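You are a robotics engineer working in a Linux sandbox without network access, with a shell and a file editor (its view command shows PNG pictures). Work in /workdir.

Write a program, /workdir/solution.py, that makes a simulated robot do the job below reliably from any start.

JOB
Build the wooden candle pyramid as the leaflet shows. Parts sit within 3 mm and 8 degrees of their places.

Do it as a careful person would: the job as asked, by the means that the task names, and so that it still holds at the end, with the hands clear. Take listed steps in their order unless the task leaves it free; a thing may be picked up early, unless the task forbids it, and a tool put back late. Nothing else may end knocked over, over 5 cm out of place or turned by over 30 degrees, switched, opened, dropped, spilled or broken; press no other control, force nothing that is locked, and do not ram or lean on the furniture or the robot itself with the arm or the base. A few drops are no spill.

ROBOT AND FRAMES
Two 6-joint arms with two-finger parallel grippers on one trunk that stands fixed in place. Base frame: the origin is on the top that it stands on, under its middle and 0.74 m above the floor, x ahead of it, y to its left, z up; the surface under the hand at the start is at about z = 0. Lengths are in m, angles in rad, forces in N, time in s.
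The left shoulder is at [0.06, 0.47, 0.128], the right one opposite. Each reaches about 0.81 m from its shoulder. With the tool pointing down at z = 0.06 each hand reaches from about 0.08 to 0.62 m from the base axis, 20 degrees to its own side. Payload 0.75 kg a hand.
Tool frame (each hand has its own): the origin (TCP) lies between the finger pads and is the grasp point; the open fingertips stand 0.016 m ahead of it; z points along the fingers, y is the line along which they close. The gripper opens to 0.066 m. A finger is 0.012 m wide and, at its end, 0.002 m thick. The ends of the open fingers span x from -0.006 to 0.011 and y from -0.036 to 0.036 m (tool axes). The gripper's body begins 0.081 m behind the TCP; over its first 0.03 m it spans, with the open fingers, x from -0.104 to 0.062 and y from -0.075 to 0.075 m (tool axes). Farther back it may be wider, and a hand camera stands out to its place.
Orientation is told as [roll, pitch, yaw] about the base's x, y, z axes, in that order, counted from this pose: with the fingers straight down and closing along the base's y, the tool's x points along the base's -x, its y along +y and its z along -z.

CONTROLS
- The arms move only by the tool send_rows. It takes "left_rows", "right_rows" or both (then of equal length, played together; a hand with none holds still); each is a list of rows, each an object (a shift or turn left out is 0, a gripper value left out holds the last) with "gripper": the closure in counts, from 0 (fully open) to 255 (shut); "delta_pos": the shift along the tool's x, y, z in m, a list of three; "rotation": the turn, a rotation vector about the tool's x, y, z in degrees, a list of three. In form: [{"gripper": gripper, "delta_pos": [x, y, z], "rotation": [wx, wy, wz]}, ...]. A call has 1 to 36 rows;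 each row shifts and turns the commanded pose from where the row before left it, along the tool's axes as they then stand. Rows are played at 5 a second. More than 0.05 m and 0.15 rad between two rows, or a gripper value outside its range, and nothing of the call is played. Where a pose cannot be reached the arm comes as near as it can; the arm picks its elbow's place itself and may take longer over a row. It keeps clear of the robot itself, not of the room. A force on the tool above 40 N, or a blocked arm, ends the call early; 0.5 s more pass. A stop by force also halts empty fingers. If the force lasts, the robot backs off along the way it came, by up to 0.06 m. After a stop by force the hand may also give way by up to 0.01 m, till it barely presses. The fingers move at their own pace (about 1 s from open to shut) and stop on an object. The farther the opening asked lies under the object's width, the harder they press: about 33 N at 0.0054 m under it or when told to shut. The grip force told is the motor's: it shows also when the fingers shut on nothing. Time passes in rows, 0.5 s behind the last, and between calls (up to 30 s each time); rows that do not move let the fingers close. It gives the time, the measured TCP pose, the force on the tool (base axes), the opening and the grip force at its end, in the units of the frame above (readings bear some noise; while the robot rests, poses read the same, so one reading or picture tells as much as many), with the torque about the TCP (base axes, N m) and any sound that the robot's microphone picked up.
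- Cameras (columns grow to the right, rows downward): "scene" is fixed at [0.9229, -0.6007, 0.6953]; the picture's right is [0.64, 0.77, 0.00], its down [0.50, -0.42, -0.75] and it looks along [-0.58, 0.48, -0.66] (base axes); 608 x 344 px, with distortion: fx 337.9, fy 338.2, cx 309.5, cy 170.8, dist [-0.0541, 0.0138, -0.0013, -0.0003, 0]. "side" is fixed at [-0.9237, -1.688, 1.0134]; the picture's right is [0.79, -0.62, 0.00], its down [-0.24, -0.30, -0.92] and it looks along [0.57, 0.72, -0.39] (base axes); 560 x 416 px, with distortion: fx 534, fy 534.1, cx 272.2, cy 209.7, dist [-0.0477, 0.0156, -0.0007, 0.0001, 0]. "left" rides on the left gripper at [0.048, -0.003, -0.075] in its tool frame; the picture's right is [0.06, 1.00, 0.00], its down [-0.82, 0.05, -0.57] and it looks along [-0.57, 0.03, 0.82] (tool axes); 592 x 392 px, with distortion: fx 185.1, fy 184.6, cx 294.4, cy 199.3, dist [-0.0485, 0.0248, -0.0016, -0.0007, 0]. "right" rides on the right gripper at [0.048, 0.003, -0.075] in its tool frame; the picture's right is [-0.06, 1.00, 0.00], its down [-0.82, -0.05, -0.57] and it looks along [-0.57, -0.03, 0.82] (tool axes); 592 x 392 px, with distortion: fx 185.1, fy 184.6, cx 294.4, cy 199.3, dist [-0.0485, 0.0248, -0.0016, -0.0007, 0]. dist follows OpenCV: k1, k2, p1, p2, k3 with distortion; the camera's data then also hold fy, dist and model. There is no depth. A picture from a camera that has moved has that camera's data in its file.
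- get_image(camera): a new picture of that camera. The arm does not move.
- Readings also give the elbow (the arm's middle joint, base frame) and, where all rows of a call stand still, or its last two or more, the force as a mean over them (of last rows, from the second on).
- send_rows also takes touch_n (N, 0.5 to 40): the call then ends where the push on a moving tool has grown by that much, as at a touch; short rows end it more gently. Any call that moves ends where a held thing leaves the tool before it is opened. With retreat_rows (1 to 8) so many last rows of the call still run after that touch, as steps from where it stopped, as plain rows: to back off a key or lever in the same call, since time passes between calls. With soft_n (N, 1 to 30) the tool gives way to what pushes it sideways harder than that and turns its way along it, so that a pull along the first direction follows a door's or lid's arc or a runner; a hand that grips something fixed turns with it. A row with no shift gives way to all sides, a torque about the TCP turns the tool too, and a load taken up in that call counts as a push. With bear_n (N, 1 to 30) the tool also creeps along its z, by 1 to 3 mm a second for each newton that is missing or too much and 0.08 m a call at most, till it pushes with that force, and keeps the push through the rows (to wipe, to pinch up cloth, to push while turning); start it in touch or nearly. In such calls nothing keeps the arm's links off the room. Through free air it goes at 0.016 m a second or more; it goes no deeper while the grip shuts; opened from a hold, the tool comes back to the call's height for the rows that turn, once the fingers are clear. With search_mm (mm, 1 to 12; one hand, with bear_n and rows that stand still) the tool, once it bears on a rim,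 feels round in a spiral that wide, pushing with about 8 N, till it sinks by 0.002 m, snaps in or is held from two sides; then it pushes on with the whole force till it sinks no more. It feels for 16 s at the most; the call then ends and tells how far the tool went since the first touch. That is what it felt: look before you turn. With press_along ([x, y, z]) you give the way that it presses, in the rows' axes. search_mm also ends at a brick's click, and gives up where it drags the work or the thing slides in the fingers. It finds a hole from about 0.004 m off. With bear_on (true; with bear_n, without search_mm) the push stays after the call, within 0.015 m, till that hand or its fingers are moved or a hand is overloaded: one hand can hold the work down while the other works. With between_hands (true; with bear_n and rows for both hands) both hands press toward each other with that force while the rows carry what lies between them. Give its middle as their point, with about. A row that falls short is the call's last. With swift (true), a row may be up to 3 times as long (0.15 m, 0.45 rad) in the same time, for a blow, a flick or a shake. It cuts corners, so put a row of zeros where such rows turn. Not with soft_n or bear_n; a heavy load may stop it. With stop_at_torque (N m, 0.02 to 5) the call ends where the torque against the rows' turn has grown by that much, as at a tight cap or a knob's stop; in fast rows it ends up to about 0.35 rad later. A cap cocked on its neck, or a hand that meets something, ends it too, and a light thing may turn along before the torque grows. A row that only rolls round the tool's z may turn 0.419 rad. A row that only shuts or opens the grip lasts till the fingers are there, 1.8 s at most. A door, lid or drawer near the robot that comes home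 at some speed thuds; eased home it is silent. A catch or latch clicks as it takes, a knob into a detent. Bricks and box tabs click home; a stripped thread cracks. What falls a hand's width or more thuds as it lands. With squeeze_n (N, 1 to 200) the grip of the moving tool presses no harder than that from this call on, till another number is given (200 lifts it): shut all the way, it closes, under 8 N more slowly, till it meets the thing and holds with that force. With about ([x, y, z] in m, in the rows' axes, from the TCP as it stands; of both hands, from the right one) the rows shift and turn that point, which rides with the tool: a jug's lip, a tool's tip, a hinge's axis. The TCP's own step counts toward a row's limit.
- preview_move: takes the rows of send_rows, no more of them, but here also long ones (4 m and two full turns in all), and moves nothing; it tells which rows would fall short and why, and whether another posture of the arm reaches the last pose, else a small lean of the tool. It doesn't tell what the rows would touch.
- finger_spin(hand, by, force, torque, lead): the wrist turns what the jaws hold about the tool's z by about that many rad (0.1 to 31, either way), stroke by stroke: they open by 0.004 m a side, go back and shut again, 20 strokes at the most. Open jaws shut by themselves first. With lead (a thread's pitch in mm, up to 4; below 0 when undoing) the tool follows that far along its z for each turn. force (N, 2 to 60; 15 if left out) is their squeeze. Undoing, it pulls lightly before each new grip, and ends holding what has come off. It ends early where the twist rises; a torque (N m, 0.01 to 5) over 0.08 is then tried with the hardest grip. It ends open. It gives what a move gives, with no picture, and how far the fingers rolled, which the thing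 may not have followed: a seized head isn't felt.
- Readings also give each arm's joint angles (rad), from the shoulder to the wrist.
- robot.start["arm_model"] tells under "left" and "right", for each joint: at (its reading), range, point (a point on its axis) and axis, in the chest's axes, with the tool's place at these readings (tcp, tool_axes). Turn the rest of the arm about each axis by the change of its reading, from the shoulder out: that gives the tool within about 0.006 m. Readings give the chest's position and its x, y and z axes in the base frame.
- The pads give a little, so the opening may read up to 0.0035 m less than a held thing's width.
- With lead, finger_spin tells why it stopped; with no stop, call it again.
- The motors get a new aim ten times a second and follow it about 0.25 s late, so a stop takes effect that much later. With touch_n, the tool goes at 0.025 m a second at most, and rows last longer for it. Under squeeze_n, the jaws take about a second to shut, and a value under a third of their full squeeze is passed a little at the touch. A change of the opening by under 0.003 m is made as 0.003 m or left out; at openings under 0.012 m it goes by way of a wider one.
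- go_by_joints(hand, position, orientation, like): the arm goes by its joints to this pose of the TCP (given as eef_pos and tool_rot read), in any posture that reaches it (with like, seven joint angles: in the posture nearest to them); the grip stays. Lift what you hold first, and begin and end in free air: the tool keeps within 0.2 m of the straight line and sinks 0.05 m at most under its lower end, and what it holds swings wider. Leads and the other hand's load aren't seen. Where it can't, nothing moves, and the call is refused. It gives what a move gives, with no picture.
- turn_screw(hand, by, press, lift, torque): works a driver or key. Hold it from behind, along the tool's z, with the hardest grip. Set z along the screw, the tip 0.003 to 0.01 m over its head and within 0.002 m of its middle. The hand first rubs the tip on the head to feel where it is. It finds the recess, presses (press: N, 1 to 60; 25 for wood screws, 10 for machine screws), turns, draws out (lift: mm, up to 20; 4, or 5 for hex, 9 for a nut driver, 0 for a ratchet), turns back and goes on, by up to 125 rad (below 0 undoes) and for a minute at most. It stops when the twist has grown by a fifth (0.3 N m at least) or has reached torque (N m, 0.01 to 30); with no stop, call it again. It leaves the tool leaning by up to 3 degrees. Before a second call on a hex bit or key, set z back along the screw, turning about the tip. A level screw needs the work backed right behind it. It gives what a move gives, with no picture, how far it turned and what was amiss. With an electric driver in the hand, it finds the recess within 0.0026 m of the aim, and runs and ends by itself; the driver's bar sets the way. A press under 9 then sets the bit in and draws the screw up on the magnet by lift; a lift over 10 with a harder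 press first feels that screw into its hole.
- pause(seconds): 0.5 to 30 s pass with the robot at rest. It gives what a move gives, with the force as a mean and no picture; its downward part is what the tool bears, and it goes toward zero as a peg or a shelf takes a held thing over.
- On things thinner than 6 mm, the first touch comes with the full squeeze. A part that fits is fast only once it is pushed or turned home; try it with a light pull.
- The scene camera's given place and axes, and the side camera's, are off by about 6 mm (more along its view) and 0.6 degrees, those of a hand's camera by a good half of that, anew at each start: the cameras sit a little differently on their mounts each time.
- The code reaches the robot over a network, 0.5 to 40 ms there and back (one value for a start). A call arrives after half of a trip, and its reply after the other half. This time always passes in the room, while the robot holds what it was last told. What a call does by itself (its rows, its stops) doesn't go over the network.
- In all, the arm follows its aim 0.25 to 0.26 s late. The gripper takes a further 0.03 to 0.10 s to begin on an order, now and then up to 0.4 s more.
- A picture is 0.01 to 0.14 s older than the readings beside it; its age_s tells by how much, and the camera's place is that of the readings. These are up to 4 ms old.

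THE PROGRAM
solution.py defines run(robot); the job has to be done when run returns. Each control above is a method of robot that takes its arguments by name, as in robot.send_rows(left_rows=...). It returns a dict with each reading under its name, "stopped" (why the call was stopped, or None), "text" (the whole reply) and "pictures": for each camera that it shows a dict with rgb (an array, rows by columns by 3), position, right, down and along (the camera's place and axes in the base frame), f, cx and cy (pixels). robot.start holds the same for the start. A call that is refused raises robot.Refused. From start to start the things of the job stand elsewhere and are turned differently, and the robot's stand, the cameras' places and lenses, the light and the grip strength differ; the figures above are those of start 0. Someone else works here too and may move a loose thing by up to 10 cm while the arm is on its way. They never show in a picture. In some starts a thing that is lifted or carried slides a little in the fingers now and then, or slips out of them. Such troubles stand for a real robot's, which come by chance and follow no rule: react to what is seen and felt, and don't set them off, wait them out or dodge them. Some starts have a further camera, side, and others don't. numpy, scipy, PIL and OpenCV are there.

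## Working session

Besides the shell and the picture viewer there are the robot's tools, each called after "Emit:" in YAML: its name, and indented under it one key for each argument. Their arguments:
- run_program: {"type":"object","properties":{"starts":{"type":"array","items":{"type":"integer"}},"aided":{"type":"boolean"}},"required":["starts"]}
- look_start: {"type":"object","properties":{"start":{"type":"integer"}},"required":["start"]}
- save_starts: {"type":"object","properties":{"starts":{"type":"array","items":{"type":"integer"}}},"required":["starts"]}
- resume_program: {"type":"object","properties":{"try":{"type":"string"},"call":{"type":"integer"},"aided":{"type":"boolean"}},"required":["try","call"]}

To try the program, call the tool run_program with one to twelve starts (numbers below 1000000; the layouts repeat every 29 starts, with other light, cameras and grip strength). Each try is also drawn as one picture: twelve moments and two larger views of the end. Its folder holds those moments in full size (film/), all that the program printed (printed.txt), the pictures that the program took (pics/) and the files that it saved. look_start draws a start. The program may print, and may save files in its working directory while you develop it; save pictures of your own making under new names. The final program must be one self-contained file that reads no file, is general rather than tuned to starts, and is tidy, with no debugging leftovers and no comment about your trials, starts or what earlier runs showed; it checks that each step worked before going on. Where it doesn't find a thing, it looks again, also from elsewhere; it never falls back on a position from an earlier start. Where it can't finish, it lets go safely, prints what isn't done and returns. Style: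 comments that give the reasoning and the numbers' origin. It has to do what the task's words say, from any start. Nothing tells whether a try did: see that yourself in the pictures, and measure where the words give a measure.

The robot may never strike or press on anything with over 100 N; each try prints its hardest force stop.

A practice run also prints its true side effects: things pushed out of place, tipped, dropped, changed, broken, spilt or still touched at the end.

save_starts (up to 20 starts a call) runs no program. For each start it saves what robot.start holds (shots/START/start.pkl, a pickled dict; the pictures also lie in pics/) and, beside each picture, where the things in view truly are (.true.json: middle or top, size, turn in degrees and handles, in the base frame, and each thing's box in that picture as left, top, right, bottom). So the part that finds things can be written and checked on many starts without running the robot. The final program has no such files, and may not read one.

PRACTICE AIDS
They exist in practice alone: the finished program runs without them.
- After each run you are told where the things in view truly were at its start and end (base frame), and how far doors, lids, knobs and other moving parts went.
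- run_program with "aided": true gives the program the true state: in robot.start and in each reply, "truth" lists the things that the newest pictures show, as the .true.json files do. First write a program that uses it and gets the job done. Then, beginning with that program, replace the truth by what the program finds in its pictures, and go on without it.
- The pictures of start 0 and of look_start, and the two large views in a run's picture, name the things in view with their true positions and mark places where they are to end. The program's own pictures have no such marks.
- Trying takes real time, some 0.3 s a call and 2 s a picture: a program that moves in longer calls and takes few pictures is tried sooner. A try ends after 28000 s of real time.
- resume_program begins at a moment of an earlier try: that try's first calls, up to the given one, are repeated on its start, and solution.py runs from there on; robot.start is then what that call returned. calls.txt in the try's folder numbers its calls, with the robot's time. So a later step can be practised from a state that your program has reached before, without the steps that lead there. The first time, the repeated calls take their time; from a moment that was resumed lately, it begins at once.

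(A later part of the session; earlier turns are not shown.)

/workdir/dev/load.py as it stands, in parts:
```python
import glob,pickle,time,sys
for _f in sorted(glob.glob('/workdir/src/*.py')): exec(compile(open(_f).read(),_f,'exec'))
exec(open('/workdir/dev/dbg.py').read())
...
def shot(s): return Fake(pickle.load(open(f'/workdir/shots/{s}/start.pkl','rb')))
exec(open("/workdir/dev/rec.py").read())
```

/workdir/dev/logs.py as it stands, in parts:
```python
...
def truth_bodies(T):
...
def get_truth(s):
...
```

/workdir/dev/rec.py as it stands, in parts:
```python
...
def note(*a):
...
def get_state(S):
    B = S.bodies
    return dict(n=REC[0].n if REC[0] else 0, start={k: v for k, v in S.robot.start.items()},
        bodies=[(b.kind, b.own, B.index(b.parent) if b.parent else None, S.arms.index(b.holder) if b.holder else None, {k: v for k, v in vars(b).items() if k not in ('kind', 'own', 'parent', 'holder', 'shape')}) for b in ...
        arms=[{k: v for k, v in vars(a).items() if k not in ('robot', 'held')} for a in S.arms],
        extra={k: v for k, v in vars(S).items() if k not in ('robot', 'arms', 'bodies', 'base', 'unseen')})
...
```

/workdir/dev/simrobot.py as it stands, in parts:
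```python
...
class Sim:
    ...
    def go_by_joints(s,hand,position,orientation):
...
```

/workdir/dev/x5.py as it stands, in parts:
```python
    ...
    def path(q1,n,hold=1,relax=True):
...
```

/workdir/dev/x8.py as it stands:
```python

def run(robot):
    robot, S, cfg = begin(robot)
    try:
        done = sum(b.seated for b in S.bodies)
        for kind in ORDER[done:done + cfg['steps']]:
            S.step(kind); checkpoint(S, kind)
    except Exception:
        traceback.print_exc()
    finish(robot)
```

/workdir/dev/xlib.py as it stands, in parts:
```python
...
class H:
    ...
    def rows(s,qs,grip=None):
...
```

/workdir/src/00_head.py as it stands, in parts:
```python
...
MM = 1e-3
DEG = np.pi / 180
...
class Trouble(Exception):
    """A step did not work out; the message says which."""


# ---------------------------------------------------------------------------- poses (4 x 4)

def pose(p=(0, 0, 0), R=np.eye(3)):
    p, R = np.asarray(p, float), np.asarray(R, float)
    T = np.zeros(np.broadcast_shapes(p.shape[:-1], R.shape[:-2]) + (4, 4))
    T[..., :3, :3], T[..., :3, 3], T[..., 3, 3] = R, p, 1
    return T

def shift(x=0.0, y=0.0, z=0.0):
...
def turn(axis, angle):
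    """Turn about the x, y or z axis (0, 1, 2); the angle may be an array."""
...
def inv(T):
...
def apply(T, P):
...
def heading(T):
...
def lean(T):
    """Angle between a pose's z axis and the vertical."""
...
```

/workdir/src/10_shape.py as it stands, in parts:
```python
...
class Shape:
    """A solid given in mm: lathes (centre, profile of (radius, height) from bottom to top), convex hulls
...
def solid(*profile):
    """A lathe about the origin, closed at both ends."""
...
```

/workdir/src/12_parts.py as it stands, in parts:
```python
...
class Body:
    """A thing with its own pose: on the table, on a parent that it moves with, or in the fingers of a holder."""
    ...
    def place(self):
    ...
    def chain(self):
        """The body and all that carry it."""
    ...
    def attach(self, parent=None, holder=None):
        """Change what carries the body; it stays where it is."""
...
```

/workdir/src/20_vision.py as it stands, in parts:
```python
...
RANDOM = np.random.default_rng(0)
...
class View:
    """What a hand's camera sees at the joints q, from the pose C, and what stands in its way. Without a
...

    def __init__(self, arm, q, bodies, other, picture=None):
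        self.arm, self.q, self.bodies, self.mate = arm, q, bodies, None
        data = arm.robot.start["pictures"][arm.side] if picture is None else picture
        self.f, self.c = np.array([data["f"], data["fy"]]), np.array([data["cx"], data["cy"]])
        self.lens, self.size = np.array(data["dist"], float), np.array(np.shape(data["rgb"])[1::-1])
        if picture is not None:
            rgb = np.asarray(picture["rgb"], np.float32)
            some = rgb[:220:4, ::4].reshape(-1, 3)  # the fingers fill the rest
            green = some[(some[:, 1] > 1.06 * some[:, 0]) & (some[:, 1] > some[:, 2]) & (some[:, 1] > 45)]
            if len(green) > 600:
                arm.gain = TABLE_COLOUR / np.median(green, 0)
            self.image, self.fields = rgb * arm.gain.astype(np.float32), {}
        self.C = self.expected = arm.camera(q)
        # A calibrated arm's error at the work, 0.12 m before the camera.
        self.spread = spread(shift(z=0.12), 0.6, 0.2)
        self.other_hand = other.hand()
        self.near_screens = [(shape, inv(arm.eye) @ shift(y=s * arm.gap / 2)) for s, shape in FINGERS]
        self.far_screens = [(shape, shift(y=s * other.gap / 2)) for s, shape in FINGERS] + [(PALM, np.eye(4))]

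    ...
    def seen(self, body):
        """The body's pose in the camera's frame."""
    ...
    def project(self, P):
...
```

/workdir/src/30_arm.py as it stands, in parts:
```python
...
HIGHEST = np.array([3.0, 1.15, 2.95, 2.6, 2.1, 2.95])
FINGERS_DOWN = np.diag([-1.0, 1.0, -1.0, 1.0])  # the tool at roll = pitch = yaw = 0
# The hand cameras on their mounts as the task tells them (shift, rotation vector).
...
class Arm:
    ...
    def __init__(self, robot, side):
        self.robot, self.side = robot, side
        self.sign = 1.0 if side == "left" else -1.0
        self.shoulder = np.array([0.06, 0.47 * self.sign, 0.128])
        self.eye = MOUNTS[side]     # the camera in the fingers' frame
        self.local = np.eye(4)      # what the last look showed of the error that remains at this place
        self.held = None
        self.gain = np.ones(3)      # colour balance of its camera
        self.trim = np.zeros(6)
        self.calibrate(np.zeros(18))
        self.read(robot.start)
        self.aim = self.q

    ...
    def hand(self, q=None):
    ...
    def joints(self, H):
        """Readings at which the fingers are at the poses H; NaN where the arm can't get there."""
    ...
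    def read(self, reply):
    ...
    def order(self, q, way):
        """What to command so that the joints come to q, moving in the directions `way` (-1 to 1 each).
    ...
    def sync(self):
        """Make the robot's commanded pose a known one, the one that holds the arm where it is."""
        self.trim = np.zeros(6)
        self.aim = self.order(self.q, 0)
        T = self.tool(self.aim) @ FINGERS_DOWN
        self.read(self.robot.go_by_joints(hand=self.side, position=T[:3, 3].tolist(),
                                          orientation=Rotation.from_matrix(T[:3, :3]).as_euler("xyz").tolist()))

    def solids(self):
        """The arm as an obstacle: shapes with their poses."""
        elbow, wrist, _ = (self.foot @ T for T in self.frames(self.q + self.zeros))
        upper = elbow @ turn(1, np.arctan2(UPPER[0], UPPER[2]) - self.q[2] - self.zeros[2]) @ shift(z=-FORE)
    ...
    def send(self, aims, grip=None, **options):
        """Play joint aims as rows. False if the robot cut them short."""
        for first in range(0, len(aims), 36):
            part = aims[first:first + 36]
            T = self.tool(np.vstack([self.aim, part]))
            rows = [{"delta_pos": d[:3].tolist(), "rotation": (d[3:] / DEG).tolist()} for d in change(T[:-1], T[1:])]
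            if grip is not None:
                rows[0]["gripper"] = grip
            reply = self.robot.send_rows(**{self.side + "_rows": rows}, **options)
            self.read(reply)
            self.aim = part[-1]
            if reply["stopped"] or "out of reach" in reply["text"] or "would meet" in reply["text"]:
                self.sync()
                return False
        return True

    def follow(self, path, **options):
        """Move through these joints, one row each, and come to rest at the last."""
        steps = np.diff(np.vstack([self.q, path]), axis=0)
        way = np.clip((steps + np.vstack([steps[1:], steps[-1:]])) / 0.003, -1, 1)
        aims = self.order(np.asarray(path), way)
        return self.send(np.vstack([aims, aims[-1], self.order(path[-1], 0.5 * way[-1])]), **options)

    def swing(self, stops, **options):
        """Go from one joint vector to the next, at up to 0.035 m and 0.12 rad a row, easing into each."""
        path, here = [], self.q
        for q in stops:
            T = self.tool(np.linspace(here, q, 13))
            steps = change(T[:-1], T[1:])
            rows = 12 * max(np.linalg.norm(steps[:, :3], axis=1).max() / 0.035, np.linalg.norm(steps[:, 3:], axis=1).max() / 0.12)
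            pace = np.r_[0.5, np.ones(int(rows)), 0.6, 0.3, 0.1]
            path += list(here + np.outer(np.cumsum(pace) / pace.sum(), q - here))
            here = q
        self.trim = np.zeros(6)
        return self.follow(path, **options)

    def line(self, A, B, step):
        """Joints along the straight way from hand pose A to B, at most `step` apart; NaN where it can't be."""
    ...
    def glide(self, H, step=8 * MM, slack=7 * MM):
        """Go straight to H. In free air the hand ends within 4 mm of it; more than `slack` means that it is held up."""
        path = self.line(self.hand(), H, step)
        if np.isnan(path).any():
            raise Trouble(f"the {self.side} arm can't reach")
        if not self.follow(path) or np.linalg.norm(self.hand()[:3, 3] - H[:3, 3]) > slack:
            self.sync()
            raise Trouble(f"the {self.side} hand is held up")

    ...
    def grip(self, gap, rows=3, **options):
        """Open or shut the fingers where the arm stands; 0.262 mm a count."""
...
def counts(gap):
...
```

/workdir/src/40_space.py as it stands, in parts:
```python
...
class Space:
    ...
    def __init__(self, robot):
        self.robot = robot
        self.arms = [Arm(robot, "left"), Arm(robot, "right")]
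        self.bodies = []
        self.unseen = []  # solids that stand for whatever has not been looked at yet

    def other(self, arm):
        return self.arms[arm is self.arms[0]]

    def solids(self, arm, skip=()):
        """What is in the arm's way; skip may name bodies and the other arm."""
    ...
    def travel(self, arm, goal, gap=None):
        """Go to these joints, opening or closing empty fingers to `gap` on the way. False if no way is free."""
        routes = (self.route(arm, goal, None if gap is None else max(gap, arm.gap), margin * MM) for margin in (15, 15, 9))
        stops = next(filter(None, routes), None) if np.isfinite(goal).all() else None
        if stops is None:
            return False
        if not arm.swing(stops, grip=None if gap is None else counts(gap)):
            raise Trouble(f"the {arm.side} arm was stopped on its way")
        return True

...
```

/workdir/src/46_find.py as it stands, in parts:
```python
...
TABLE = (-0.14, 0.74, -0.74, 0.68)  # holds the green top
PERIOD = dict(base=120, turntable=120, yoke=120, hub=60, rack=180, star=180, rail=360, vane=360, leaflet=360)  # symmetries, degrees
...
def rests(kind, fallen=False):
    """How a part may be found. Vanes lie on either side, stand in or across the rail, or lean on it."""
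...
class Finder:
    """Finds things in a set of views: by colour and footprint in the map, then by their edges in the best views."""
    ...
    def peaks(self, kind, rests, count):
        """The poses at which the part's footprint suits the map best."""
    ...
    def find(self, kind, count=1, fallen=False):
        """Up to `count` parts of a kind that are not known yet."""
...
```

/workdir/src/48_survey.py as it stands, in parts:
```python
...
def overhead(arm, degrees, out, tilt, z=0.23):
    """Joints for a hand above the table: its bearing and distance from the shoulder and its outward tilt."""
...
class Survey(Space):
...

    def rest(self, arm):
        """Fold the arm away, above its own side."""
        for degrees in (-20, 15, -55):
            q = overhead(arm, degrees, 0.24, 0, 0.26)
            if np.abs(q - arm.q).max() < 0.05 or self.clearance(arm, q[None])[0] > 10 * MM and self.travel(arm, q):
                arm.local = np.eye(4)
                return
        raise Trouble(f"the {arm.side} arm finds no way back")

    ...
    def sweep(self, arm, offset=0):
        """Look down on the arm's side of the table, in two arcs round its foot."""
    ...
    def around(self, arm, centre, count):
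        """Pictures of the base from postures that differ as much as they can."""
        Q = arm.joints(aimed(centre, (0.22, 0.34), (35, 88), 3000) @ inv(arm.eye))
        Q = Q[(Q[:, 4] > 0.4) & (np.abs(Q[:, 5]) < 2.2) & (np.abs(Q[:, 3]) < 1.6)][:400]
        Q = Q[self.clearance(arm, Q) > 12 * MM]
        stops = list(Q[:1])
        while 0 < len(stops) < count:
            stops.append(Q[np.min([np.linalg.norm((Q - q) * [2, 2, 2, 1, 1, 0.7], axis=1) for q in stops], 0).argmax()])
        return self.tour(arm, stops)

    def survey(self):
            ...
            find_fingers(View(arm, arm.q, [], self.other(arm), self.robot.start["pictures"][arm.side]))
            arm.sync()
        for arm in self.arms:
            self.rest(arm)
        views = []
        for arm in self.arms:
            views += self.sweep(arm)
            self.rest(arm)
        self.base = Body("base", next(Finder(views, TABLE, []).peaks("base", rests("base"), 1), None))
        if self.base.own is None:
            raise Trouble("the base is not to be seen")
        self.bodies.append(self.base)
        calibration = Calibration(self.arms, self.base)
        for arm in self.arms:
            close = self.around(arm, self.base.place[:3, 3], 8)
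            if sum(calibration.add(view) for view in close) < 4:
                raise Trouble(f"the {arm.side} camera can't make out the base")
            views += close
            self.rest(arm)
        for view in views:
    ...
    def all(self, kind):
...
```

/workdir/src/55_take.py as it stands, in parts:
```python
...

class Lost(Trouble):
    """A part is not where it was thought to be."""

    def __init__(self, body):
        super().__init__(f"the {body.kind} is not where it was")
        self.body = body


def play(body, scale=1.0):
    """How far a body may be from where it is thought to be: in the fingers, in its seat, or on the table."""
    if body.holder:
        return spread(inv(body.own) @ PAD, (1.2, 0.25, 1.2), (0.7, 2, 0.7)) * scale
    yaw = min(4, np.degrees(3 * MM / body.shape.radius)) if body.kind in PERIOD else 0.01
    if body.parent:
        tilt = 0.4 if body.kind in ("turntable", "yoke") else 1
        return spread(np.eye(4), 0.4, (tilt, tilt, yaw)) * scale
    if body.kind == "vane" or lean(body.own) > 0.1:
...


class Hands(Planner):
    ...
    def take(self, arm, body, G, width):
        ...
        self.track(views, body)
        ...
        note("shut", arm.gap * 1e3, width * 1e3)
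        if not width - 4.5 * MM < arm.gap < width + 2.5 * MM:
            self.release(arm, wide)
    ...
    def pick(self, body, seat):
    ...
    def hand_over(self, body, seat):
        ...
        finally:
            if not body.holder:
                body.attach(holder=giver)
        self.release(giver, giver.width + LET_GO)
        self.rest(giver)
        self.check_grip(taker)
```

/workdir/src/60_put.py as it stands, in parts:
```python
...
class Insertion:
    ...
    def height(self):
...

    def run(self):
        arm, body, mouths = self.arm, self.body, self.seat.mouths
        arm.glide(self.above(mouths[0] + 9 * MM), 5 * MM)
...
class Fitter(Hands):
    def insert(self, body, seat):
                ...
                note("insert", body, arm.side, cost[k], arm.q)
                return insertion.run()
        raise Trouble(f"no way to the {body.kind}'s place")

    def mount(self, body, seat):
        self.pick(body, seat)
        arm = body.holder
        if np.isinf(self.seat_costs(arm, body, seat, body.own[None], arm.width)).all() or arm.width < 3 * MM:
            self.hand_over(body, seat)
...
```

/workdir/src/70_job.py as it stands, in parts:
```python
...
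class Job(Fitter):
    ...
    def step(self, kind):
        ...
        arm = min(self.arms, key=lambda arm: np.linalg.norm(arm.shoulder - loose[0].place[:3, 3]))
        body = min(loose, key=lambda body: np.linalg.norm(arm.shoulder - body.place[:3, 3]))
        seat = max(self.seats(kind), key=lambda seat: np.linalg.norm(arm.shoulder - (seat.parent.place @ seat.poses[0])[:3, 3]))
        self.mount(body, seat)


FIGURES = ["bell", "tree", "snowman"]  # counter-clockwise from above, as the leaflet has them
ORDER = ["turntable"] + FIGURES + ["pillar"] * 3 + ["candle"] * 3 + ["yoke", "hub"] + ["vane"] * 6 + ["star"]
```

```bash
cd /workdir; python3 - <<'E'
p='src/00_head.py'; s=open(p).read()
s=s.replace('''    """A step did not work out; the message says which."""
''','''    """A step did not work out; the message says which."""


class Lost(Trouble):
    """A thing has been moved or has slipped from the fingers."""

    def __init__(self, body):
        super().__init__(f"the {body.kind} is not where it was")
        self.body = body
''')
open(p,'w').write(s)
p='src/55_take.py'; s=open(p).read()
i=s.index('class Lost'); j=s.index('def play'); s=s[:i]+s[j:]
open(p,'w').write(s)

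p='src/30_arm.py'; s=open(p).read()
s=s.replace('''        self.held = None
        self.gain''','''        self.other = None
        self.held, self.width = None, 0.0  # the body in its fingers, and how wide it is there
        self.gain''')
s=s.replace('''        self.read(self.robot.go_by_joints(hand=self.side, position=T[:3, 3].tolist(),
                                          orientation=Rotation.from_matrix(T[:3, :3]).as_euler("xyz").tolist()))
''','''        try:
            self.read(self.robot.go_by_joints(hand=self.side, position=T[:3, 3].tolist(),
                                              orientation=Rotation.from_matrix(T[:3, :3]).as_euler("xyz").tolist()))
        except self.robot.Refused:
            self.aim = self.q
''')
s=s.replace('''        """Play joint aims as rows. False if the robot cut them short."""''','''        """Play joint aims as rows, and see that the robot played them all and that nothing fell."""''')
s=s.replace('''            self.read(reply)
            self.aim = part[-1]
            if reply["stopped"] or "out of reach" in reply["text"] or "would meet" in reply["text"]:
                self.sync()
                return False
        return True
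''','''            self.aim, why = part[-1], reply["stopped"] or ""
            arms = [self, self.other]
            for arm in arms:
                arm.read(reply)
            fallen = [arm.held for arm in arms if arm.held and (arm.gap < arm.width - PAD_GIVE or "left the tool" in why and arm.side + " hand" in why)]
            if why or "out of reach" in reply["text"] or "would meet" in reply["text"] or fallen:
                for body in fallen:
                    body.attach()
                for arm in arms:
                    arm.sync()
                raise Lost(fallen[0]) if fallen else Trouble(f"the {self.side} arm was stopped")
''')
s=s.replace("        return self.send(np.vstack([aims, aims[-1], self.order(path[-1], 0.5 * way[-1])]), **options)","        self.send(np.vstack([aims, aims[-1], self.order(path[-1], 0.5 * way[-1])]), **options)")
s=s.replace("        return self.follow(path, **options)\n\n    def line","        self.follow(path, **options)\n\n    def line")
s=s.replace("        if not self.follow(path) or np.linalg.norm","        self.follow(path)\n        if np.linalg.norm")
s=s.replace("FINGERS_DOWN = ","PAD_GIVE = 4.5 * MM  # the opening reads up to 3.5 mm under a held thing's width; 1 mm more for the width's own error\nFINGERS_DOWN = ",1)
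open(p,'w').write(s)

p='src/40_space.py'; s=open(p).read()
s=s.replace('''        if not arm.swing(stops, grip=None if gap is None else counts(gap)):
            raise Trouble(f"the {arm.side} arm was stopped on its way")
''','''        arm.swing(stops, grip=None if gap is None else counts(gap))
''')
s=s.replace('''        self.bodies = []
''','''        self.arms[1].other, self.arms[0].other = self.arms
        self.bodies = []
''')
s=s.replace('''    def other(self, arm):
        return self.arms[arm is self.arms[0]]

''','')
open(p,'w').write(s)
import re,glob
for p in glob.glob('src/*.py')+['dev/logs.py']:
    s=open(p).read()
    s=re.sub(r'(self\.space|self|S)\.other\(([a-z_.]+)\)',r'\2.other',s)
    s=s.replace('def __init__(self, arm, q, bodies, other, picture=None):','def __init__(self, arm, q, bodies, picture=None):')
    s=s.replace('''        self.other_hand = other.hand()
''','''        other = arm.other
        self.other_hand = other.hand()
''')
    s=re.sub(r'(View\(.*?(?:bodies|\[\])), ?(?:arm\.other|other|helper)',r'\1',s)
    s=s.replace("width - 4.5 * MM < arm.gap","width - PAD_GIVE < arm.gap")
    open(p,'w').write(s)
p='dev/rec.py'; s=open(p).read(); s=s.replace("if k not in ('robot', 'held')","if k not in ('robot', 'held', 'other')"); open(p,'w').write(s)
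E
grep -n "View(" src/*.py dev/logs.py; grep -n "other = " src/*.py
```

```text
src/40_space.py:165:        return View(arm, arm.q, self.bodies, picture)
src/48_survey.py:64:            find_fingers(View(arm, arm.q, [], self.robot.start["pictures"][arm.side]))
src/50_grasp.py:152:        cost = [np.log(np.trace(np.linalg.inv(known + self.sharpness(View(arm, q, self.bodies), bodies, centre, reach)),
src/55_take.py:46:            seen = self.go_and_see(arm, [body], centre, 50 * MM, (0.11, 0.24), View(arm, ready, self.bodies), ready)
src/60_put.py:28:        own = View(self.arm, self.arm.q, self.space.bodies)
dev/logs.py:19:    for arm in S.arms: find_fingers(View(arm,arm.q,[],L['start']['pictures'][arm.side]))
dev/logs.py:24:            arm=S.arms[c=='right']; v=View(arm,arm.q,S.bodies,p); v.tag=L.get('tags',{}).get(e['n']); v.n=e['n']; V.append(v)
src/20_vision.py:43:        other = arm.other
src/20_vision.py:73:        other = inv(self.C) @ (self.mate.hand if self.mate else self.other_hand)
src/20_vision.py:139:        other = inv(self.C) @ self.other_hand
src/30_arm.py:26:        self.other = None
src/40_space.py:82:        self.arms[1].other, self.arms[0].other = self.arms
src/40_space.py:88:        other = arm.other
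src/50_grasp.py:146:        other = arm.other
```

```bash
cd /workdir; python3 - <<'E'
import pickle
L=pickle.load(open('runs/018_start7/log.pkl','rb'))
for e in L['log'][-6:]:
    r=e['rep']; print(e['n'],e['name'],len(e['kw'].get('right_rows',[])),r.get('clock'),r.get('right_eef_pos'),r.get('right_finger_gap'),r.get('right_gripper_force'))
print([l for l in L['log'][-2]['rep']['text'].split('\n') if not l.startswith(('left','right','chest'))])
E
tail -3 runs/018_start7/calls.txt
```

```text
470 send_rows 3 852.3 [0.1494, -0.2318, 0.0196] 0.021 24.0
471 send_rows 7 854.2 [0.1486, -0.232, 0.038] 0.021 24.2
472 send_rows 5 855.8 [0.1472, -0.2331, 0.0603] 0.021 23.6
473 get_image 0 None None None None
474 send_rows 19 858.3 [0.1787, -0.1549, 0.1297] 0.0 18.7
475 go_by_joints 0 859.0 [0.1787, -0.1549, 0.1298] 0.0 18.9
['clock: 858.3', 'stopped in row 5 (right hand): the held thing left the tool; the commanded pose is now the measured one']
473 855.8 s get_image
474 858.3 s send_rows
475 859.0 s go_by_joints
```

```bash
cd /workdir; python3 - <<'E'
p='src/48_survey.py'; s=open(p).read()
s=s.replace('''        """Fold the arm away, above its own side."""
        for degrees in (-20, 15, -55):
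            q = overhead(arm, degrees, 0.24, 0, 0.26)
            if np.abs''','''        """Fold the arm away, above its own side, with the base in sight if that can be."""
        stops = [overhead(arm, degrees, 0.24, 0, 0.26) for degrees in (-20, 15, -55)]
        if self.base:
            eye = np.array([0.22, 0.42 * arm.sign, 0.37])
            x, y, z = self.base.place[:3, 3] - eye
            camera = pose(eye) @ turn(2, np.arctan2(y, x)) @ turn(1, np.arctan2(np.hypot(x, y), z) - 0.35) @ turn(2, np.pi / 2)
            stops.insert(0, arm.joints(camera @ inv(arm.eye)))
        for q in filter(lambda q: np.isfinite(q).all(), stops):
            if np.abs''')
s=s.replace('''    def rest(self, arm):''','''    base = None

    def rest(self, arm):''')
s=s.replace('''        self.base = Body("base", next(Finder(views, TABLE, []).peaks("base", rests("base"), 1), None))
        if self.base.own is None:
            raise Trouble("the base is not to be seen")
''','''        place = next(Finder(views, TABLE, []).peaks("base", rests("base"), 1), None)
        if place is None:
            raise Trouble("the base is not to be seen")
        self.base = Body("base", place)
''')
s=s.replace('"""Pictures of the base from postures','"""Pictures of a place from postures')
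s+='''
    def seek(self, body):
        """Find a thing again that was moved or has fallen: round its last place first, then all over the table.
        What it stands in is sought with it."""
        root = body.chain[-1]
        family = [b for b in self.bodies if root in b.chain]
        centre = apply(root.place, root.shape.middle) * [1, 1, 0]
        self.bodies[:] = [b for b in self.bodies if b not in family]
        try:
            arms = sorted((arm for arm in self.arms if not arm.held), key=lambda arm: np.linalg.norm(arm.shoulder - centre))
            for arm in self.arms:
                self.rest(arm)
            for arm in arms:
                arm.grip(0.066)
            top = max(b.shape.corners[:, 2].max() + (b.place[2, 3] if b.parent else 0) for b in family)
            self.unseen = [(Shape([solid((200, 0), (200, top / MM))]), pose(centre))]
            views = self.around(arms[0], centre, 6)
            region = centre[[0, 0, 1, 1]] + [-0.24, 0.24, -0.24, 0.24]
            for more in (arms[1:], arms, arms, []):
                found = Finder(views, region, self.bodies).find(root.kind, fallen=True)
                note("seek", root, len(views), [b.place[:3, 3] for b in found], [b.place[2, :3] for b in found])
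                if found:
                    period = PERIOD.get(root.kind, 360) * DEG
                    turns = np.round((heading(root.own) - heading(found[0].own)) / period) * (len(family) > 1)
                    root.own = found[0].own @ turn(2, turns * period)
                    return
                for arm in more:
                    self.rest(arm.other)
                    views += self.around(arm, centre, 5) if region is not TABLE else self.sweep(arm, RANDOM.uniform(-12, 12))
                region = TABLE
            raise Trouble(f"the {root.kind} is not to be found")
        finally:
            self.unseen = []
            self.bodies += family
'''
open(p,'w').write(s)

p='src/60_put.py'; s=open(p).read()
s=s.replace('''                return insertion.run()
''','''                try:
                    return insertion.run()
                except Trouble:
                    insertion.withdraw()
                    raise
''')
s=s.replace('''    def run(self):
''','''    def withdraw(self):
        if self.body.holder:
            self.arm.glide(shift(z=max(self.seat.depth + 20 * MM - self.height(), 0)) @ self.arm.hand(), 4 * MM)

    def run(self):
''')
s=s.replace('''        self.pick(body, seat)
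        arm = body.holder
''','''        if not body.holder:
            self.pick(body, seat)
        arm = body.holder
''')
open(p,'w').write(s)

p='src/70_job.py'; s=open(p).read()
s=s.replace('''        body = min(loose, key=lambda body: np.linalg.norm(arm.shoulder - body.place[:3, 3]))
''','''        body = min(loose, key=lambda body: (not body.holder, np.linalg.norm(arm.shoulder - body.place[:3, 3])))
''')
s=s.replace('''        self.mount(body, seat)
''','''        self.mount(body, seat)

    def attend(self, kind):
        """Put in one part of a kind, whatever comes between."""
        lost = None
        for _ in range(8):
            try:
                if lost:
                    self.seek(lost)
                    lost = None
                return self.step(kind)
            except Trouble as trouble:
                print(f"{kind}: {trouble}")
                note("TROUBLE", trouble)
                lost = trouble.body if isinstance(trouble, Lost) else lost
        raise Trouble(f"the {kind} is not in its place")
''')
open(p,'w').write(s)
p='dev/x8.py'; s=open(p).read(); s=s.replace("S.step(kind)","S.attend(kind)"); open(p,'w').write(s)
E
cat > /tmp/j6.py <<'E'
exec(open('/workdir/dev/logs.py').read())
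for s in (0,5,7,11):
    S=Job(shot(s)); S.bodies+=truth_bodies(get_truth(s)); S.base=S.all('base')[0]
    S.travel=lambda arm,q:(setattr(arm,'q',q),True)[1]
    for a in S.arms:
        S.rest(a); v=View(a,a.q,S.bodies); print(s,a.q,a.hand()[:3,3],lean(a.hand()@FINGERS_DOWN)/DEG,v.project(v.seen(S.base)[:3,3]))
E
python3 /tmp/j6.py; sed -i 's/for _ in range(8):/for _ in range(3):/' src/70_job.py; ./cfg 018_start7 456 3
```

```text
0 [-0.15 -0.64  1.88 -0.52  1.62  1.09] [0.24 0.34 0.33] 32.98986073539061 [294.38 132.2 ]
0 [ 0.11 -0.64  1.89  0.59  1.63 -1.15] [ 0.24 -0.34  0.34] 36.13185816307035 [294.38 132.2 ]
5 [-0.07 -0.65  1.9  -0.63  1.63  1.18] [0.24 0.34 0.34] 38.52402768991209 [294.38 132.2 ]
5 [ 0.19 -0.63  1.87  0.45  1.6  -1.01] [ 0.25 -0.35  0.33] 30.516192564701615 [294.38 132.2 ]
7 [-0.17 -0.62  1.87 -0.53  1.71  1.24] [0.23 0.34 0.33] 31.133625506333903 [294.38 132.2 ]
7 [ 0.1  -0.62  1.88  0.62  1.72 -1.3 ] [ 0.23 -0.34  0.34] 35.98706583972414 [294.38 132.2 ]
11 [-0.07 -0.65  1.9  -0.64  1.65  1.21] [0.24 0.34 0.34] 38.37207439129572 [294.38 132.2 ]
11 [ 0.19 -0.62  1.87  0.46  1.63 -1.05] [ 0.24 -0.34  0.33] 29.88536033065309 [294.38 132.2 ]
```

Emit:
resume_program:
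  try: "018_start7"
  call: 456

```text
start 7: the program ran to its end; ended at 1299 s after 261 calls; force stops 0; side effects: cp hub is still touched; picture: runs/019_start7/film.png
truly, at the start (base frame, m): pyramid base middle [0.257, 0.036, 0.016], turned -88.0 degrees; wooden pillar middle [0.345, 0.39, 0.069], turned -83.0 degrees; red candle middle [0.286, 0.383, 0.043], turned -83.0 degrees; wooden pillar middle [0.352, 0.33, 0.069], turned -83.0 degrees; red candle middle [0.293, 0.323, 0.043], turned -83.0 degrees; wooden pillar middle [0.359, 0.271, 0.069], turned -83.0 degrees; red candle middle [0.3, 0.264, 0.043], turned -83.0 degrees; pyramid turntable middle [0.176, 0.347, 0.075], turned 112.0 degrees; little fir tree middle [0.457, 0.421, 0.026], turned 72.0 degrees; little snowman middle [0.393, 0.168, 0.026], turned 17.0 degrees; little bell middle [0.2, 0.439, 0.024], turned -169.0 degrees; three-armed yoke middle [0.163, -0.185, 0.007], turned -61.0 degrees; vane hub middle [0.198, -0.37, 0.024], turned 36.0 degrees; wooden vane middle [0.35, -0.125, 0.026], turned 0.0 degrees; wooden vane middle [-0.031, -0.33, 0.011], turned -69.0 degrees; wooden vane middle [0.53, -0.245, 0.011], turned 43.0 degrees
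truly, at the end (base frame, m): pyramid base middle [0.257, 0.035, 0.016], turned -88.0 degrees; wooden pillar middle [0.225, -0.025, 0.079], turned -146.0 degrees; red candle middle [0.301, -0.035, 0.053], turned -163.0 degrees; wooden pillar middle [0.325, 0.038, 0.079], turned -177.0 degrees; red candle middle [0.174, 0.033, 0.053], turned -43.0 degrees; wooden pillar middle [0.221, 0.093, 0.079], turned -132.0 degrees; red candle middle [0.296, 0.109, 0.053], turned -162.0 degrees; pyramid turntable middle [0.257, 0.036, 0.093], turned 95.0 degrees; little fir tree middle [0.24, 0.06, 0.06], turned 32.0 degrees; little snowman middle [0.244, 0.008, 0.06], turned 34.0 degrees; little bell middle [0.287, 0.038, 0.058], turned 167.0 degrees; three-armed yoke middle [0.273, 0.035, 0.131], turned -88.0 degrees; vane hub middle [0.259, 0.032, 0.21], turned -25.0 degrees; wooden vane middle [0.35, -0.125, 0.026], turned 0.0 degrees; wooden vane middle [-0.031, -0.33, 0.011], turned -69.0 degrees; wooden vane middle [0.53, -0.245, 0.011], turned 43.0 degrees
hub: the hub won't go in
hub: the hub won't go in
hub: the hub won't go in
Traceback (most recent call last):
  File "solution.py", line 1902, in run
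    S.attend(kind); checkpoint(S, kind)
    ~~~~~~~~^^^^^^
  File "solution.py", line 1802, in attend
    raise Trouble(f"the {kind} is not in its place")
<run_path>.Trouble: the hub is not in its place
real 627 pics 37 moves 583 cpu 9 calls 717
```

```bash
cd /workdir; ./show 019_start7
```

```text
456 CHECKPOINT resumed
456 pick yoke right 10 [-19.5 -33.8 9.1]
460 track yoke 1 0.605 246 [-0.2 0.7 0.5 -8.1 -1.3 -4.4]
463 track yoke 2 0.583 446 [-0.2 -0.3 -0.1 4.6 0.3 4.4]
468 at grasp [1.0 -0.3 0.3 -6.3 -0.5 -4.1]
469 shut 21 21.8
472 grip yoke 1.18 0.593 135 [0.2 -0.1 0.0 -7.0 -2.8 -3.0]
473 insert yoke right 0.809 [1.2 0.4 1.1 0.0 1.5 0.1]
478 sight bas 0.55/415 yok 0.55/273 grip [-0.1 -0.2 0.0 3.7 4.6 -0.8] parent [0.9 0.3 0.7 -1.4 0.4 2.6] 
     offset [-0.5 0.5 50.6 9.8 2.8 -3.3]
484 sight bas 0.55/411 yok 0.57/283 grip [-0.1 -0.1 0.1 1.1 2.1 -0.5] parent [-0.0 -0.2 -0.1 -0.7 0.2 0.6] 
     offset [-0.7 0.0 46.4 -0.1 3.7 -2.4]
485 down 38.8 [-0.6 0.8 41.2 2.6 2.2 -1.7] [0.5 2.2 1.2]
486 wiggled [-1.8 -0.3 38.4 0.3 0.1 0.1] [0.6 0.7 -1.1]
487 down 33.4 [-1.7 -0.6 34.5 -1.5 1.1 0.4] [-2.0 -4.1 -2.5]
488 down 29.5 [-0.9 0.1 32.3 3.7 -1.8 0.9] [-1.3 -4.3 -3.2]
489 wiggled [-0.6 0.9 32.1 1.9 1.4 3.1] [1.9 7.0 2.3]
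490 down 27.1 [-0.4 0.7 27.7 2.7 -1.3 3.3] [2.2 2.5 1.9]
491 down 22.7 [-0.1 0.1 24.7 0.3 0.1 -3.5] [0.8 1.4 0.9]
492 wiggled [-1.9 -0.6 24.4 1.9 -0.8 3.8] [0.7 1.3 -0.5]
493 down 19.4 [-0.7 1.4 20.0 3.0 -1.4 -2.9] [0.100 -0.600 0.600]
494 down 16.9 [-0.9 1.1 18.2 3.1 0.9 -2.4] [0.9 4.5 1.6]
496 sight bas 0.55/433 yok 0.59/295 grip [-0.0 -0.0 0.0 -2.1 0.1 0.1] parent [-0.1 0.2 0.1 0.0 -0.9 0.3] 
     offset [-0.5 1.0 18.2 1.2 1.7 -1.6]
500 sight bas 0.55/429 yok 0.58/300 grip [0.1 0.0 -0.0 -0.1 -0.8 -0.6] parent [0.1 0.1 -0.0 -0.5 -0.5 -0.8] 
     offset [-0.4 0.1 16.3 -0.4 -1.1 -2.5]
501 down 10.9 [-0.2 -0.2 10.9 0.4 -1.6 -1.8] [0.8 3.7 1.0]
502 down 5.89 [-0.4 -0.7 5.7 -0.4 -1.0 -1.3] [-1.2 -5.2 -1.6]
503 down 0.746 [-0.8 -0.2 -0.5 -1.4 -2.7 1.0] [2.1 3.8 0.8]
505 sight bas 0.55/418 yok 0.57/302 grip [-0.0 -0.0 0.0 1.1 -0.7 0.1] parent [-0.1 -0.3 0.1 -0.6 -0.3 0.4] 
     offset [-0.5 0.1 -0.7 0.3 -3.4 0.3]
510 sight bas 0.53/400 yok 0.58/366 grip [-0.2 0.1 -1.1 2.7 5.1 -0.3] parent [0.1 0.1 -0.5 0.9 1.2 -0.0] 
     offset [-0.5 0.1 -2.1 1.6 1.3 -0.2]
510 SEATED yoke [-0.5 0.1 -2.1 1.6 1.3 -0.2]
510 CHECKPOINT yoke
510 pick hub right 30 [-0.0 -0.0 47.4]
514 track hub 1 0.663 187 [0.2 0.2 0.7 1.8 7.4 -5.1]
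517 track hub 2 0.661 402 [-0.2 -0.0 -0.1 2.8 -7.3 5.8]
522 at grasp [-1.1 0.4 0.4 -6.0 -1.4 6.1]
523 shut 15 16
526 grip hub 0.858 0.677 179 [0.2 -0.0 -0.1 1.1 -1.8 2.1]
527 insert hub right 0.653 [1.2 0.3 1.2 -0.0 1.1 0.1]
531 sight tur 0.55/191 bas 0.50/193 hub 0.60/275 grip [0.0 -0.1 -0.1 1.9 0.5 -0.1] parent [-0.7 -0.5 0.2 2.7 -2.5 10.7] 
     offset [0.6 -1.5 22.4 -11.4 6.2 -9.1]
537 sight tur 0.58/181 bas 0.50/197 hub 0.61/268 grip [0.0 -0.1 0.0 -0.9 0.1 0.1] parent [0.1 0.1 0.2 2.4 -0.2 8.9] 
     offset [-1.0 0.9 22.0 -0.9 0.7 -10.6]
538 down 15.5 [-1.3 -0.2 12.6 -3.2 0.7 -0.7] [2.5 7.2 2.0]
539 down 7.6 [-1.0 -0.4 4.3 -3.3 0.7 0.3] [1.9 6.4 1.5]
540 down -0.705 [-0.5 1.1 2.1 6.7 -0.9 1.9] [0.8 3.2 4.1]
541 wiggled [0.2 -0.6 2.1 7.6 0.9 2.1] [1.9 5.7 3.8]
542 down -1.5 [-0.4 0.4 2.0 12.7 -2.5 2.3] [-1.1 -3.9 1.7]
543 wiggled [0.2 -0.2 2.1 6.6 -0.9 2.0] [-0.600 -0.500 0.500]
544 down -1.5 [-0.4 0.4 2.0 8.7 -0.9 0.1] [-0.8 -4.0 0.1]
545 wiggled [0.9 0.2 2.4 7.6 -2.6 1.0] [0.3 -0.3 -0.9]
546 down -1.5 [0.4 0.5 2.2 8.6 0.9 1.1] [-0.6 -0.4 2.3]
547 wiggled [0.4 -1.0 2.3 5.7 -0.9 -0.0] [-0.5 0.5 -1.0]
549 sight tur 0.60/172 bas 0.50/198 hub 0.58/278 grip [-0.1 -0.2 0.0 -3.1 1.5 -0.0] parent [-0.2 -0.0 0.1 4.3 0.5 2.9] 
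     offset [0.1 -0.3 2.3 -0.9 -1.5 -2.9]
550 down -1.5 [-0.7 2.2 2.1 15.0 2.9 -1.6] [0.6 0.7 6.6]
551 wiggled [-0.5 0.4 2.2 6.0 0.3 -1.6] [2.6 5.1 1.3]
552 down -1.5 [-0.3 1.5 2.1 10.9 2.1 -0.3] [1.4 3.0 7.2]
553 wiggled [-0.1 0.5 2.1 8.0 0.3 -1.5] [0.9 3.9 1.6]
554 down -1.5 [-0.5 0.6 2.0 9.0 2.0 -2.4] [-2.5 -4.7 0.7]
555 wiggled [0.3 0.6 2.5 9.0 0.3 -1.5] [-0.3 1.4 -0.3]
561 sight tur 0.56/183 bas 0.50/193 hub 0.60/273 grip [0.0 0.2 -0.0 3.1 -0.8 1.0] parent [-0.1 0.1 -0.0 0.2 -2.5 0.4] 
     offset [1.2 0.7 19.4 2.7 -1.7 3.9]
562 down 15.5 [1.0 2.5 17.9 12.1 -0.1 -5.6] [-0.5 0.8 3.4]
563 wiggled [1.2 -1.3 18.0 4.2 -3.5 -5.8] [0.8 1.9 -1.4]
564 down 15.5 [0.5 -0.3 18.1 8.0 -3.4 1.3] [-1.9 -5.2 -2.0]
565 wiggled [0.8 -1.0 18.0 8.9 -1.7 0.4] [2.4 7.0 4.5]
566 down 15.5 [0.6 -0.8 18.0 5.9 -0.0 -0.7] [-1.3 -3.9 -1.9]
567 wiggled [-0.3 -0.2 18.7 8.1 -4.3 0.7] [0.6 5.0 1.0]
569 sight tur 0.58/182 bas 0.49/195 hub 0.60/271 grip [0.0 0.0 0.0 0.7 -0.7 -0.5] parent [0.1 0.1 0.1 -1.3 0.7 -0.3] 
     offset [-0.3 -0.5 18.6 10.2 -4.8 0.3]
575 sight tur 0.62/184 bas 0.49/195 hub 0.61/275 grip [0.0 -0.0 0.0 0.1 -0.3 -0.5] parent [-0.1 -0.2 -0.1 -1.2 0.9 2.6] 
     offset [-0.3 0.3 19.1 5.0 -0.8 1.0]
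576 down 15.5 [-0.3 0.4 14.9 5.0 -0.8 1.5] [-0.8 0.3 -0.3]
577 down 9.91 [-0.2 0.3 9.1 4.9 1.8 1.6] [0.8 0.6 0.6]
578 down 4.09 [-0.2 1.4 3.7 6.8 1.0 3.8] [1.5 2.0 1.1]
579 down -1.32 [-0.5 2.1 1.9 16.8 2.0 4.9] [0.9 2.3 6.3]
580 wiggled [0.6 0.8 2.1 13.0 1.0 -0.7] [0.3 0.8 -0.9]
581 down -1.5 [-0.0 1.8 1.7 15.0 1.0 -0.6] [0.6 2.0 3.8]
582 wiggled [0.9 1.9 2.7 16.9 1.1 -0.6] [2.0 4.5 2.4]
583 down -1.5 [-0.1 1.5 2.0 14.0 5.3 -2.2] [-1.3 -3.5 2.2]
584 wiggled [0.7 -0.1 2.2 15.8 2.0 3.0] [1.9 3.6 3.1]
585 down -1.5 [0.0 1.1 2.1 13.9 1.9 2.8] [-1.5 -2.3 0.4]
586 wiggled [-0.3 0.1 2.3 13.0 -0.7 1.3] [0.500 -0.300 0.000]
588 sight tur 0.60/172 bas 0.51/199 hub 0.58/274 grip [-0.1 -0.7 0.1 -14.5 2.0 0.4] parent [-0.1 -0.1 0.1 1.3 -1.5 1.6] 
     offset [-0.1 -0.2 2.3 -3.3 1.2 0.7]
589 down -1.5 [-0.3 2.2 2.0 16.6 3.1 2.7] [0.8 6.4 7.7]
590 wiggled [0.6 0.7 2.2 14.6 1.4 1.6] [1.9 3.0 1.9]
591 down -1.5 [0.5 0.1 2.2 11.6 1.3 1.4] [-1.4 -2.0 0.2]
592 wiggled [1.0 0.0 2.2 12.6 3.0 0.5] [1.7 3.1 -0.1]
593 down -1.5 [0.4 0.6 2.3 14.7 1.3 -0.4] [-1.6 -4.7 0.6]
594 wiggled [0.5 0.8 2.3 14.8 -0.4 -2.5] [1.8 5.2 1.1]
595 TROUBLE the hub won't go in
597 insert hub right 0.65 [1.2 0.2 1.3 -0.0 1.1 0.1]
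601 sight tur 0.57/209 bas 0.49/197 hub 0.63/264 grip [0.0 0.1 -0.0 1.4 -0.6 -0.4] parent [0.7 0.6 -0.1 -4.7 2.4 0.9] 
     offset [1.5 -2.2 24.3 1.6 -2.0 -0.4]
607 sight tur 0.60/202 bas 0.47/199 hub 0.62/270 grip [-0.0 0.1 -0.0 1.2 -0.0 -0.4] parent [0.0 -0.0 0.0 -0.4 -0.8 2.8] 
     offset [0.2 -1.2 19.9 -2.4 1.3 -4.1]
608 down 15.5 [0.1 -0.8 15.6 0.4 -0.4 5.5] [-0.3 -1.3 -0.9]
609 down 10.6 [0.6 0.2 11.3 2.7 -2.1 -4.0] [-0.3 1.1 0.7]
610 down 6.33 [0.5 -0.5 6.7 0.7 -2.1 -2.6] [-1.2 -1.7 -2.0]
611 down 1.72 [-0.3 1.1 2.0 9.7 -0.3 -1.7] [1.9 4.4 5.7]
612 down -1.5 [0.6 1.4 2.1 11.4 3.2 0.5] [1.3 3.1 6.7]
613 wiggled [0.1 -0.3 2.0 7.7 -2.0 -1.7] [0.0 1.1 -0.7]
614 down -1.5 [-0.0 0.8 2.1 11.7 -2.0 -1.6] [-1.1 -0.1 3.0]
615 wiggled [1.3 -0.1 2.2 7.6 1.4 -3.7] [1.6 5.7 2.4]
616 down -1.5 [0.8 -0.1 2.2 8.4 -0.2 4.3] [0.1 -0.3 2.1]
617 wiggled [1.6 -0.5 2.7 8.5 -0.3 -0.7] [-0.8 -0.2 -0.2]
619 sight tur 0.60/192 bas 0.48/202 hub 0.60/278 grip [0.0 -0.3 0.0 -4.8 -0.8 -0.5] parent [0.1 -0.3 0.1 3.5 3.1 1.3] 
     offset [0.8 -0.4 2.6 1.9 -4.7 -1.9]
620 down -1.5 [-0.7 2.2 1.9 13.8 1.4 -0.7] [0.7 1.0 5.0]
621 wiggled [0.2 -0.4 2.1 11.8 -2.9 0.8] [0.3 1.7 1.5]
622 down -1.5 [-0.5 0.1 2.0 9.8 -1.2 0.7] [-1.7 -4.5 -1.2]
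623 wiggled [0.5 0.4 1.8 9.7 -0.3 1.2] [0.9 4.8 2.9]
624 down -1.5 [-0.2 0.7 1.8 11.7 -0.3 2.3] [-0.5 -1.1 3.8]
625 wiggled [-0.5 -1.3 2.1 6.7 -0.3 4.1] [1.3 3.9 0.3]
631 sight tur 0.58/200 bas 0.48/196 hub 0.61/274 grip [-0.0 -0.1 0.0 -4.2 1.0 -0.4] parent [-0.2 0.3 -0.0 -4.3 -3.9 3.9] 
     offset [1.2 -0.9 19.6 -2.9 6.1 -2.4]
632 down 15.5 [1.3 0.6 18.1 8.4 -4.0 -2.9] [1.3 1.1 5.4]
633 wiggled [2.5 -1.9 18.1 6.4 -4.1 -3.9] [0.3 0.2 -1.4]
634 down 15.5 [1.5 -0.9 18.0 5.3 -2.4 -2.0] [0.8 1.4 0.9]
635 wiggled [1.3 -1.3 17.9 5.3 -4.1 0.0] [-0.2 1.1 -1.2]
636 down 15.4 [0.9 -0.3 18.3 5.3 -2.4 -0.0] [0.8 2.3 2.5]
637 wiggled [1.4 -3.8 13.7 -3.9 1.0 2.3] [0.7 -0.7 -2.2]
638 down 8.71 [1.0 -2.4 8.6 -0.9 1.0 2.9] [0.5 1.2 0.7]
639 down 3.61 [1.6 -1.0 2.4 1.4 -1.5 -4.9] [-1.1 -5.8 -3.1]
640 down -1.5 [0.2 1.4 2.2 13.2 -0.4 3.1] [1.4 2.9 7.4]
641 wiggled [2.0 -1.2 2.4 10.3 -2.2 -3.0] [2.3 7.2 3.5]
642 down -1.5 [1.6 -2.0 2.3 6.3 1.2 -3.1] [-2.5 -4.0 1.1]
643 wiggled [2.3 -2.2 2.6 6.3 -2.3 -2.2] [-0.1 -0.3 -1.5]
644 down -1.5 [1.1 -1.1 2.0 8.3 -0.5 -1.0] [-1.2 -2.8 0.2]
645 wiggled [0.8 -1.5 2.1 3.3 -0.6 -0.3] [1.2 5.1 2.1]
647 sight tur 0.61/191 bas 0.47/203 hub 0.60/278 grip [0.0 -0.1 0.0 -0.1 -0.4 -0.4] parent [-0.0 -0.4 -0.0 4.2 -0.5 7.9] 
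     offset [0.6 -0.8 2.3 -1.5 -2.9 -8.7]
648 down -1.5 [0.3 2.2 2.1 13.1 -0.1 0.5] [0.4 2.7 7.2]
649 wiggled [1.0 -1.0 2.5 10.2 -2.7 -0.1] [2.5 6.2 2.5]
650 down -1.5 [0.7 -1.2 2.4 8.0 1.5 0.4] [-2.1 -3.8 1.4]
651 wiggled [1.2 -2.0 2.5 8.1 1.5 -0.6] [2.6 5.4 4.1]
652 down -1.5 [1.6 -1.9 2.5 8.1 -0.2 -1.6] [-2.8 -5.2 -1.4]
653 wiggled [1.9 -0.8 2.8 10.2 -1.9 -2.6] [2.3 4.2 1.8]
659 sight tur 0.58/200 bas 0.47/199 hub 0.61/272 grip [-0.0 0.3 -0.0 6.8 0.4 0.3] parent [0.1 0.2 -0.1 -4.4 1.5 6.8] 
     offset [0.2 -3.0 18.4 0.9 0.0 -9.2]
660 down 15.5 [-0.5 -0.8 18.2 6.8 -0.8 -3.5] [-1.7 -3.1 0.8]
661 wiggled [-0.1 -2.0 18.4 7.7 -0.7 -2.4] [-0.2 0.7 0.9]
662 down 15.5 [0.6 -2.5 18.3 5.7 -0.8 -3.4] [-2.3 -4.8 -1.8]
663 wiggled [0.8 -1.3 18.2 7.7 -0.8 -4.4] [1.6 3.8 2.5]
664 down 15.5 [0.4 -1.2 18.3 6.5 -0.7 2.5] [-1.1 -3.7 -0.9]
665 wiggled [1.9 -1.4 18.3 7.5 1.0 -2.4] [0.3 2.1 2.3]
667 sight tur 0.56/199 bas 0.48/196 hub 0.61/273 grip [-0.0 0.3 -0.0 5.7 0.5 0.7] parent [-0.1 0.1 0.1 -1.8 0.2 -0.7] 
     offset [2.2 -1.5 18.1 14.8 2.3 -1.1]
668 TROUBLE the hub won't go in
670 insert hub right 0.646 [1.2 0.3 1.3 -0.0 1.1 0.1]
674 sight tur 0.57/176 bas 0.46/201 hub 0.62/288 grip [0.1 -0.0 0.0 -0.4 -2.0 -0.3] parent [0.1 -0.1 -0.0 7.5 -1.7 10.4] 
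     offset [1.3 -1.2 25.9 -9.8 -4.3 -6.0]
680 sight tur 0.58/166 bas 0.44/202 hub 0.60/293 grip [0.0 -0.0 0.0 0.4 -0.2 -0.6] parent [-0.0 -0.1 -0.3 0.1 0.6 -4.8] 
     offset [0.3 -3.0 18.9 -6.6 -1.1 2.1]
681 down 15.5 [0.4 1.1 18.8 14.5 -2.6 2.9] [1.0 2.0 7.8]
682 wiggled [1.3 -2.8 18.9 4.4 -1.8 3.1] [1.4 1.6 0.1]
683 down 15.5 [0.4 1.0 18.7 10.5 -0.9 1.8] [1.6 3.6 6.4]
684 wiggled [1.4 -1.2 18.7 7.4 -1.0 2.7] [2.6 5.2 2.6]
685 down 15.5 [1.0 -2.0 18.6 2.5 -4.4 3.5] [-0.4 0.5 1.0]
686 wiggled [1.7 -1.1 18.6 7.6 -2.7 -2.3] [2.1 4.4 1.1]
688 sight tur 0.55/168 bas 0.45/201 hub 0.60/293 grip [0.0 0.1 -0.0 1.4 -0.4 0.5] parent [0.0 0.1 0.1 0.4 -0.4 3.8] 
     offset [1.8 -1.3 18.5 7.7 -2.7 -6.0]
694 sight tur 0.57/170 bas 0.44/202 hub 0.60/293 grip [-0.0 0.0 -0.0 0.0 0.3 0.0] parent [0.1 -0.1 -0.2 1.2 -0.2 -0.5] 
     offset [0.3 -1.7 19.5 -4.6 1.2 0.5]
695 down 15.5 [-0.3 1.3 19.0 13.3 3.1 2.4] [1.1 3.6 8.9]
696 wiggled [0.6 -1.8 18.8 3.4 -0.4 1.0] [1.3 2.8 0.2]
697 down 15.5 [0.2 0.1 18.8 10.4 0.5 1.8] [-1.7 -4.4 -0.2]
698 wiggled [-0.2 -1.4 18.7 6.5 -1.2 0.7] [1.3 1.5 -0.8]
699 down 15.5 [-0.3 -0.6 18.8 6.5 -1.2 0.6] [-1.4 -2.8 -0.1]
700 wiggled [-0.4 -0.9 19.1 6.5 -1.2 0.6] [0.1 -1.1 -1.1]
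702 sight tur 0.55/166 bas 0.44/202 hub 0.60/294 grip [0.0 -0.0 0.0 0.7 -0.1 -0.4] parent [-0.0 0.2 0.2 -1.6 -0.5 -3.6] 
     offset [0.0 -1.1 18.8 8.7 0.0 4.1]
708 sight tur 0.55/172 bas 0.45/201 hub 0.61/289 grip [0.0 0.0 -0.0 0.0 -0.2 0.4] parent [0.2 0.0 -0.0 0.3 -0.1 0.3] 
     offset [1.6 -1.6 20.6 -1.5 -3.0 -5.0]
709 down 15.5 [1.0 0.4 18.5 6.5 -2.0 -4.0] [0.3 -1.5 2.6]
710 wiggled [1.3 -0.5 18.7 8.3 -0.2 0.2] [2.7 6.0 3.6]
711 down 15.5 [1.1 -0.8 18.8 6.2 -0.3 1.1] [-0.6 -2.7 0.0]
712 wiggled [1.6 -0.6 18.6 8.1 2.3 0.7] [1.3 5.2 3.4]
713 down 15.5 [2.0 -0.4 18.5 10.3 -1.9 0.3] [-2.6 -5.8 0.6]
714 wiggled [1.6 0.3 18.5 15.3 -0.2 -0.5] [0.3 0.9 5.0]
716 sight tur 0.55/167 bas 0.45/202 hub 0.61/293 grip [-0.0 -0.1 0.0 -1.0 0.2 0.1] parent [0.0 -0.1 -0.0 -2.9 2.6 6.1] 
     offset [1.5 -0.2 18.5 18.7 -0.8 -6.6]
717 TROUBLE the hub won't go in
```

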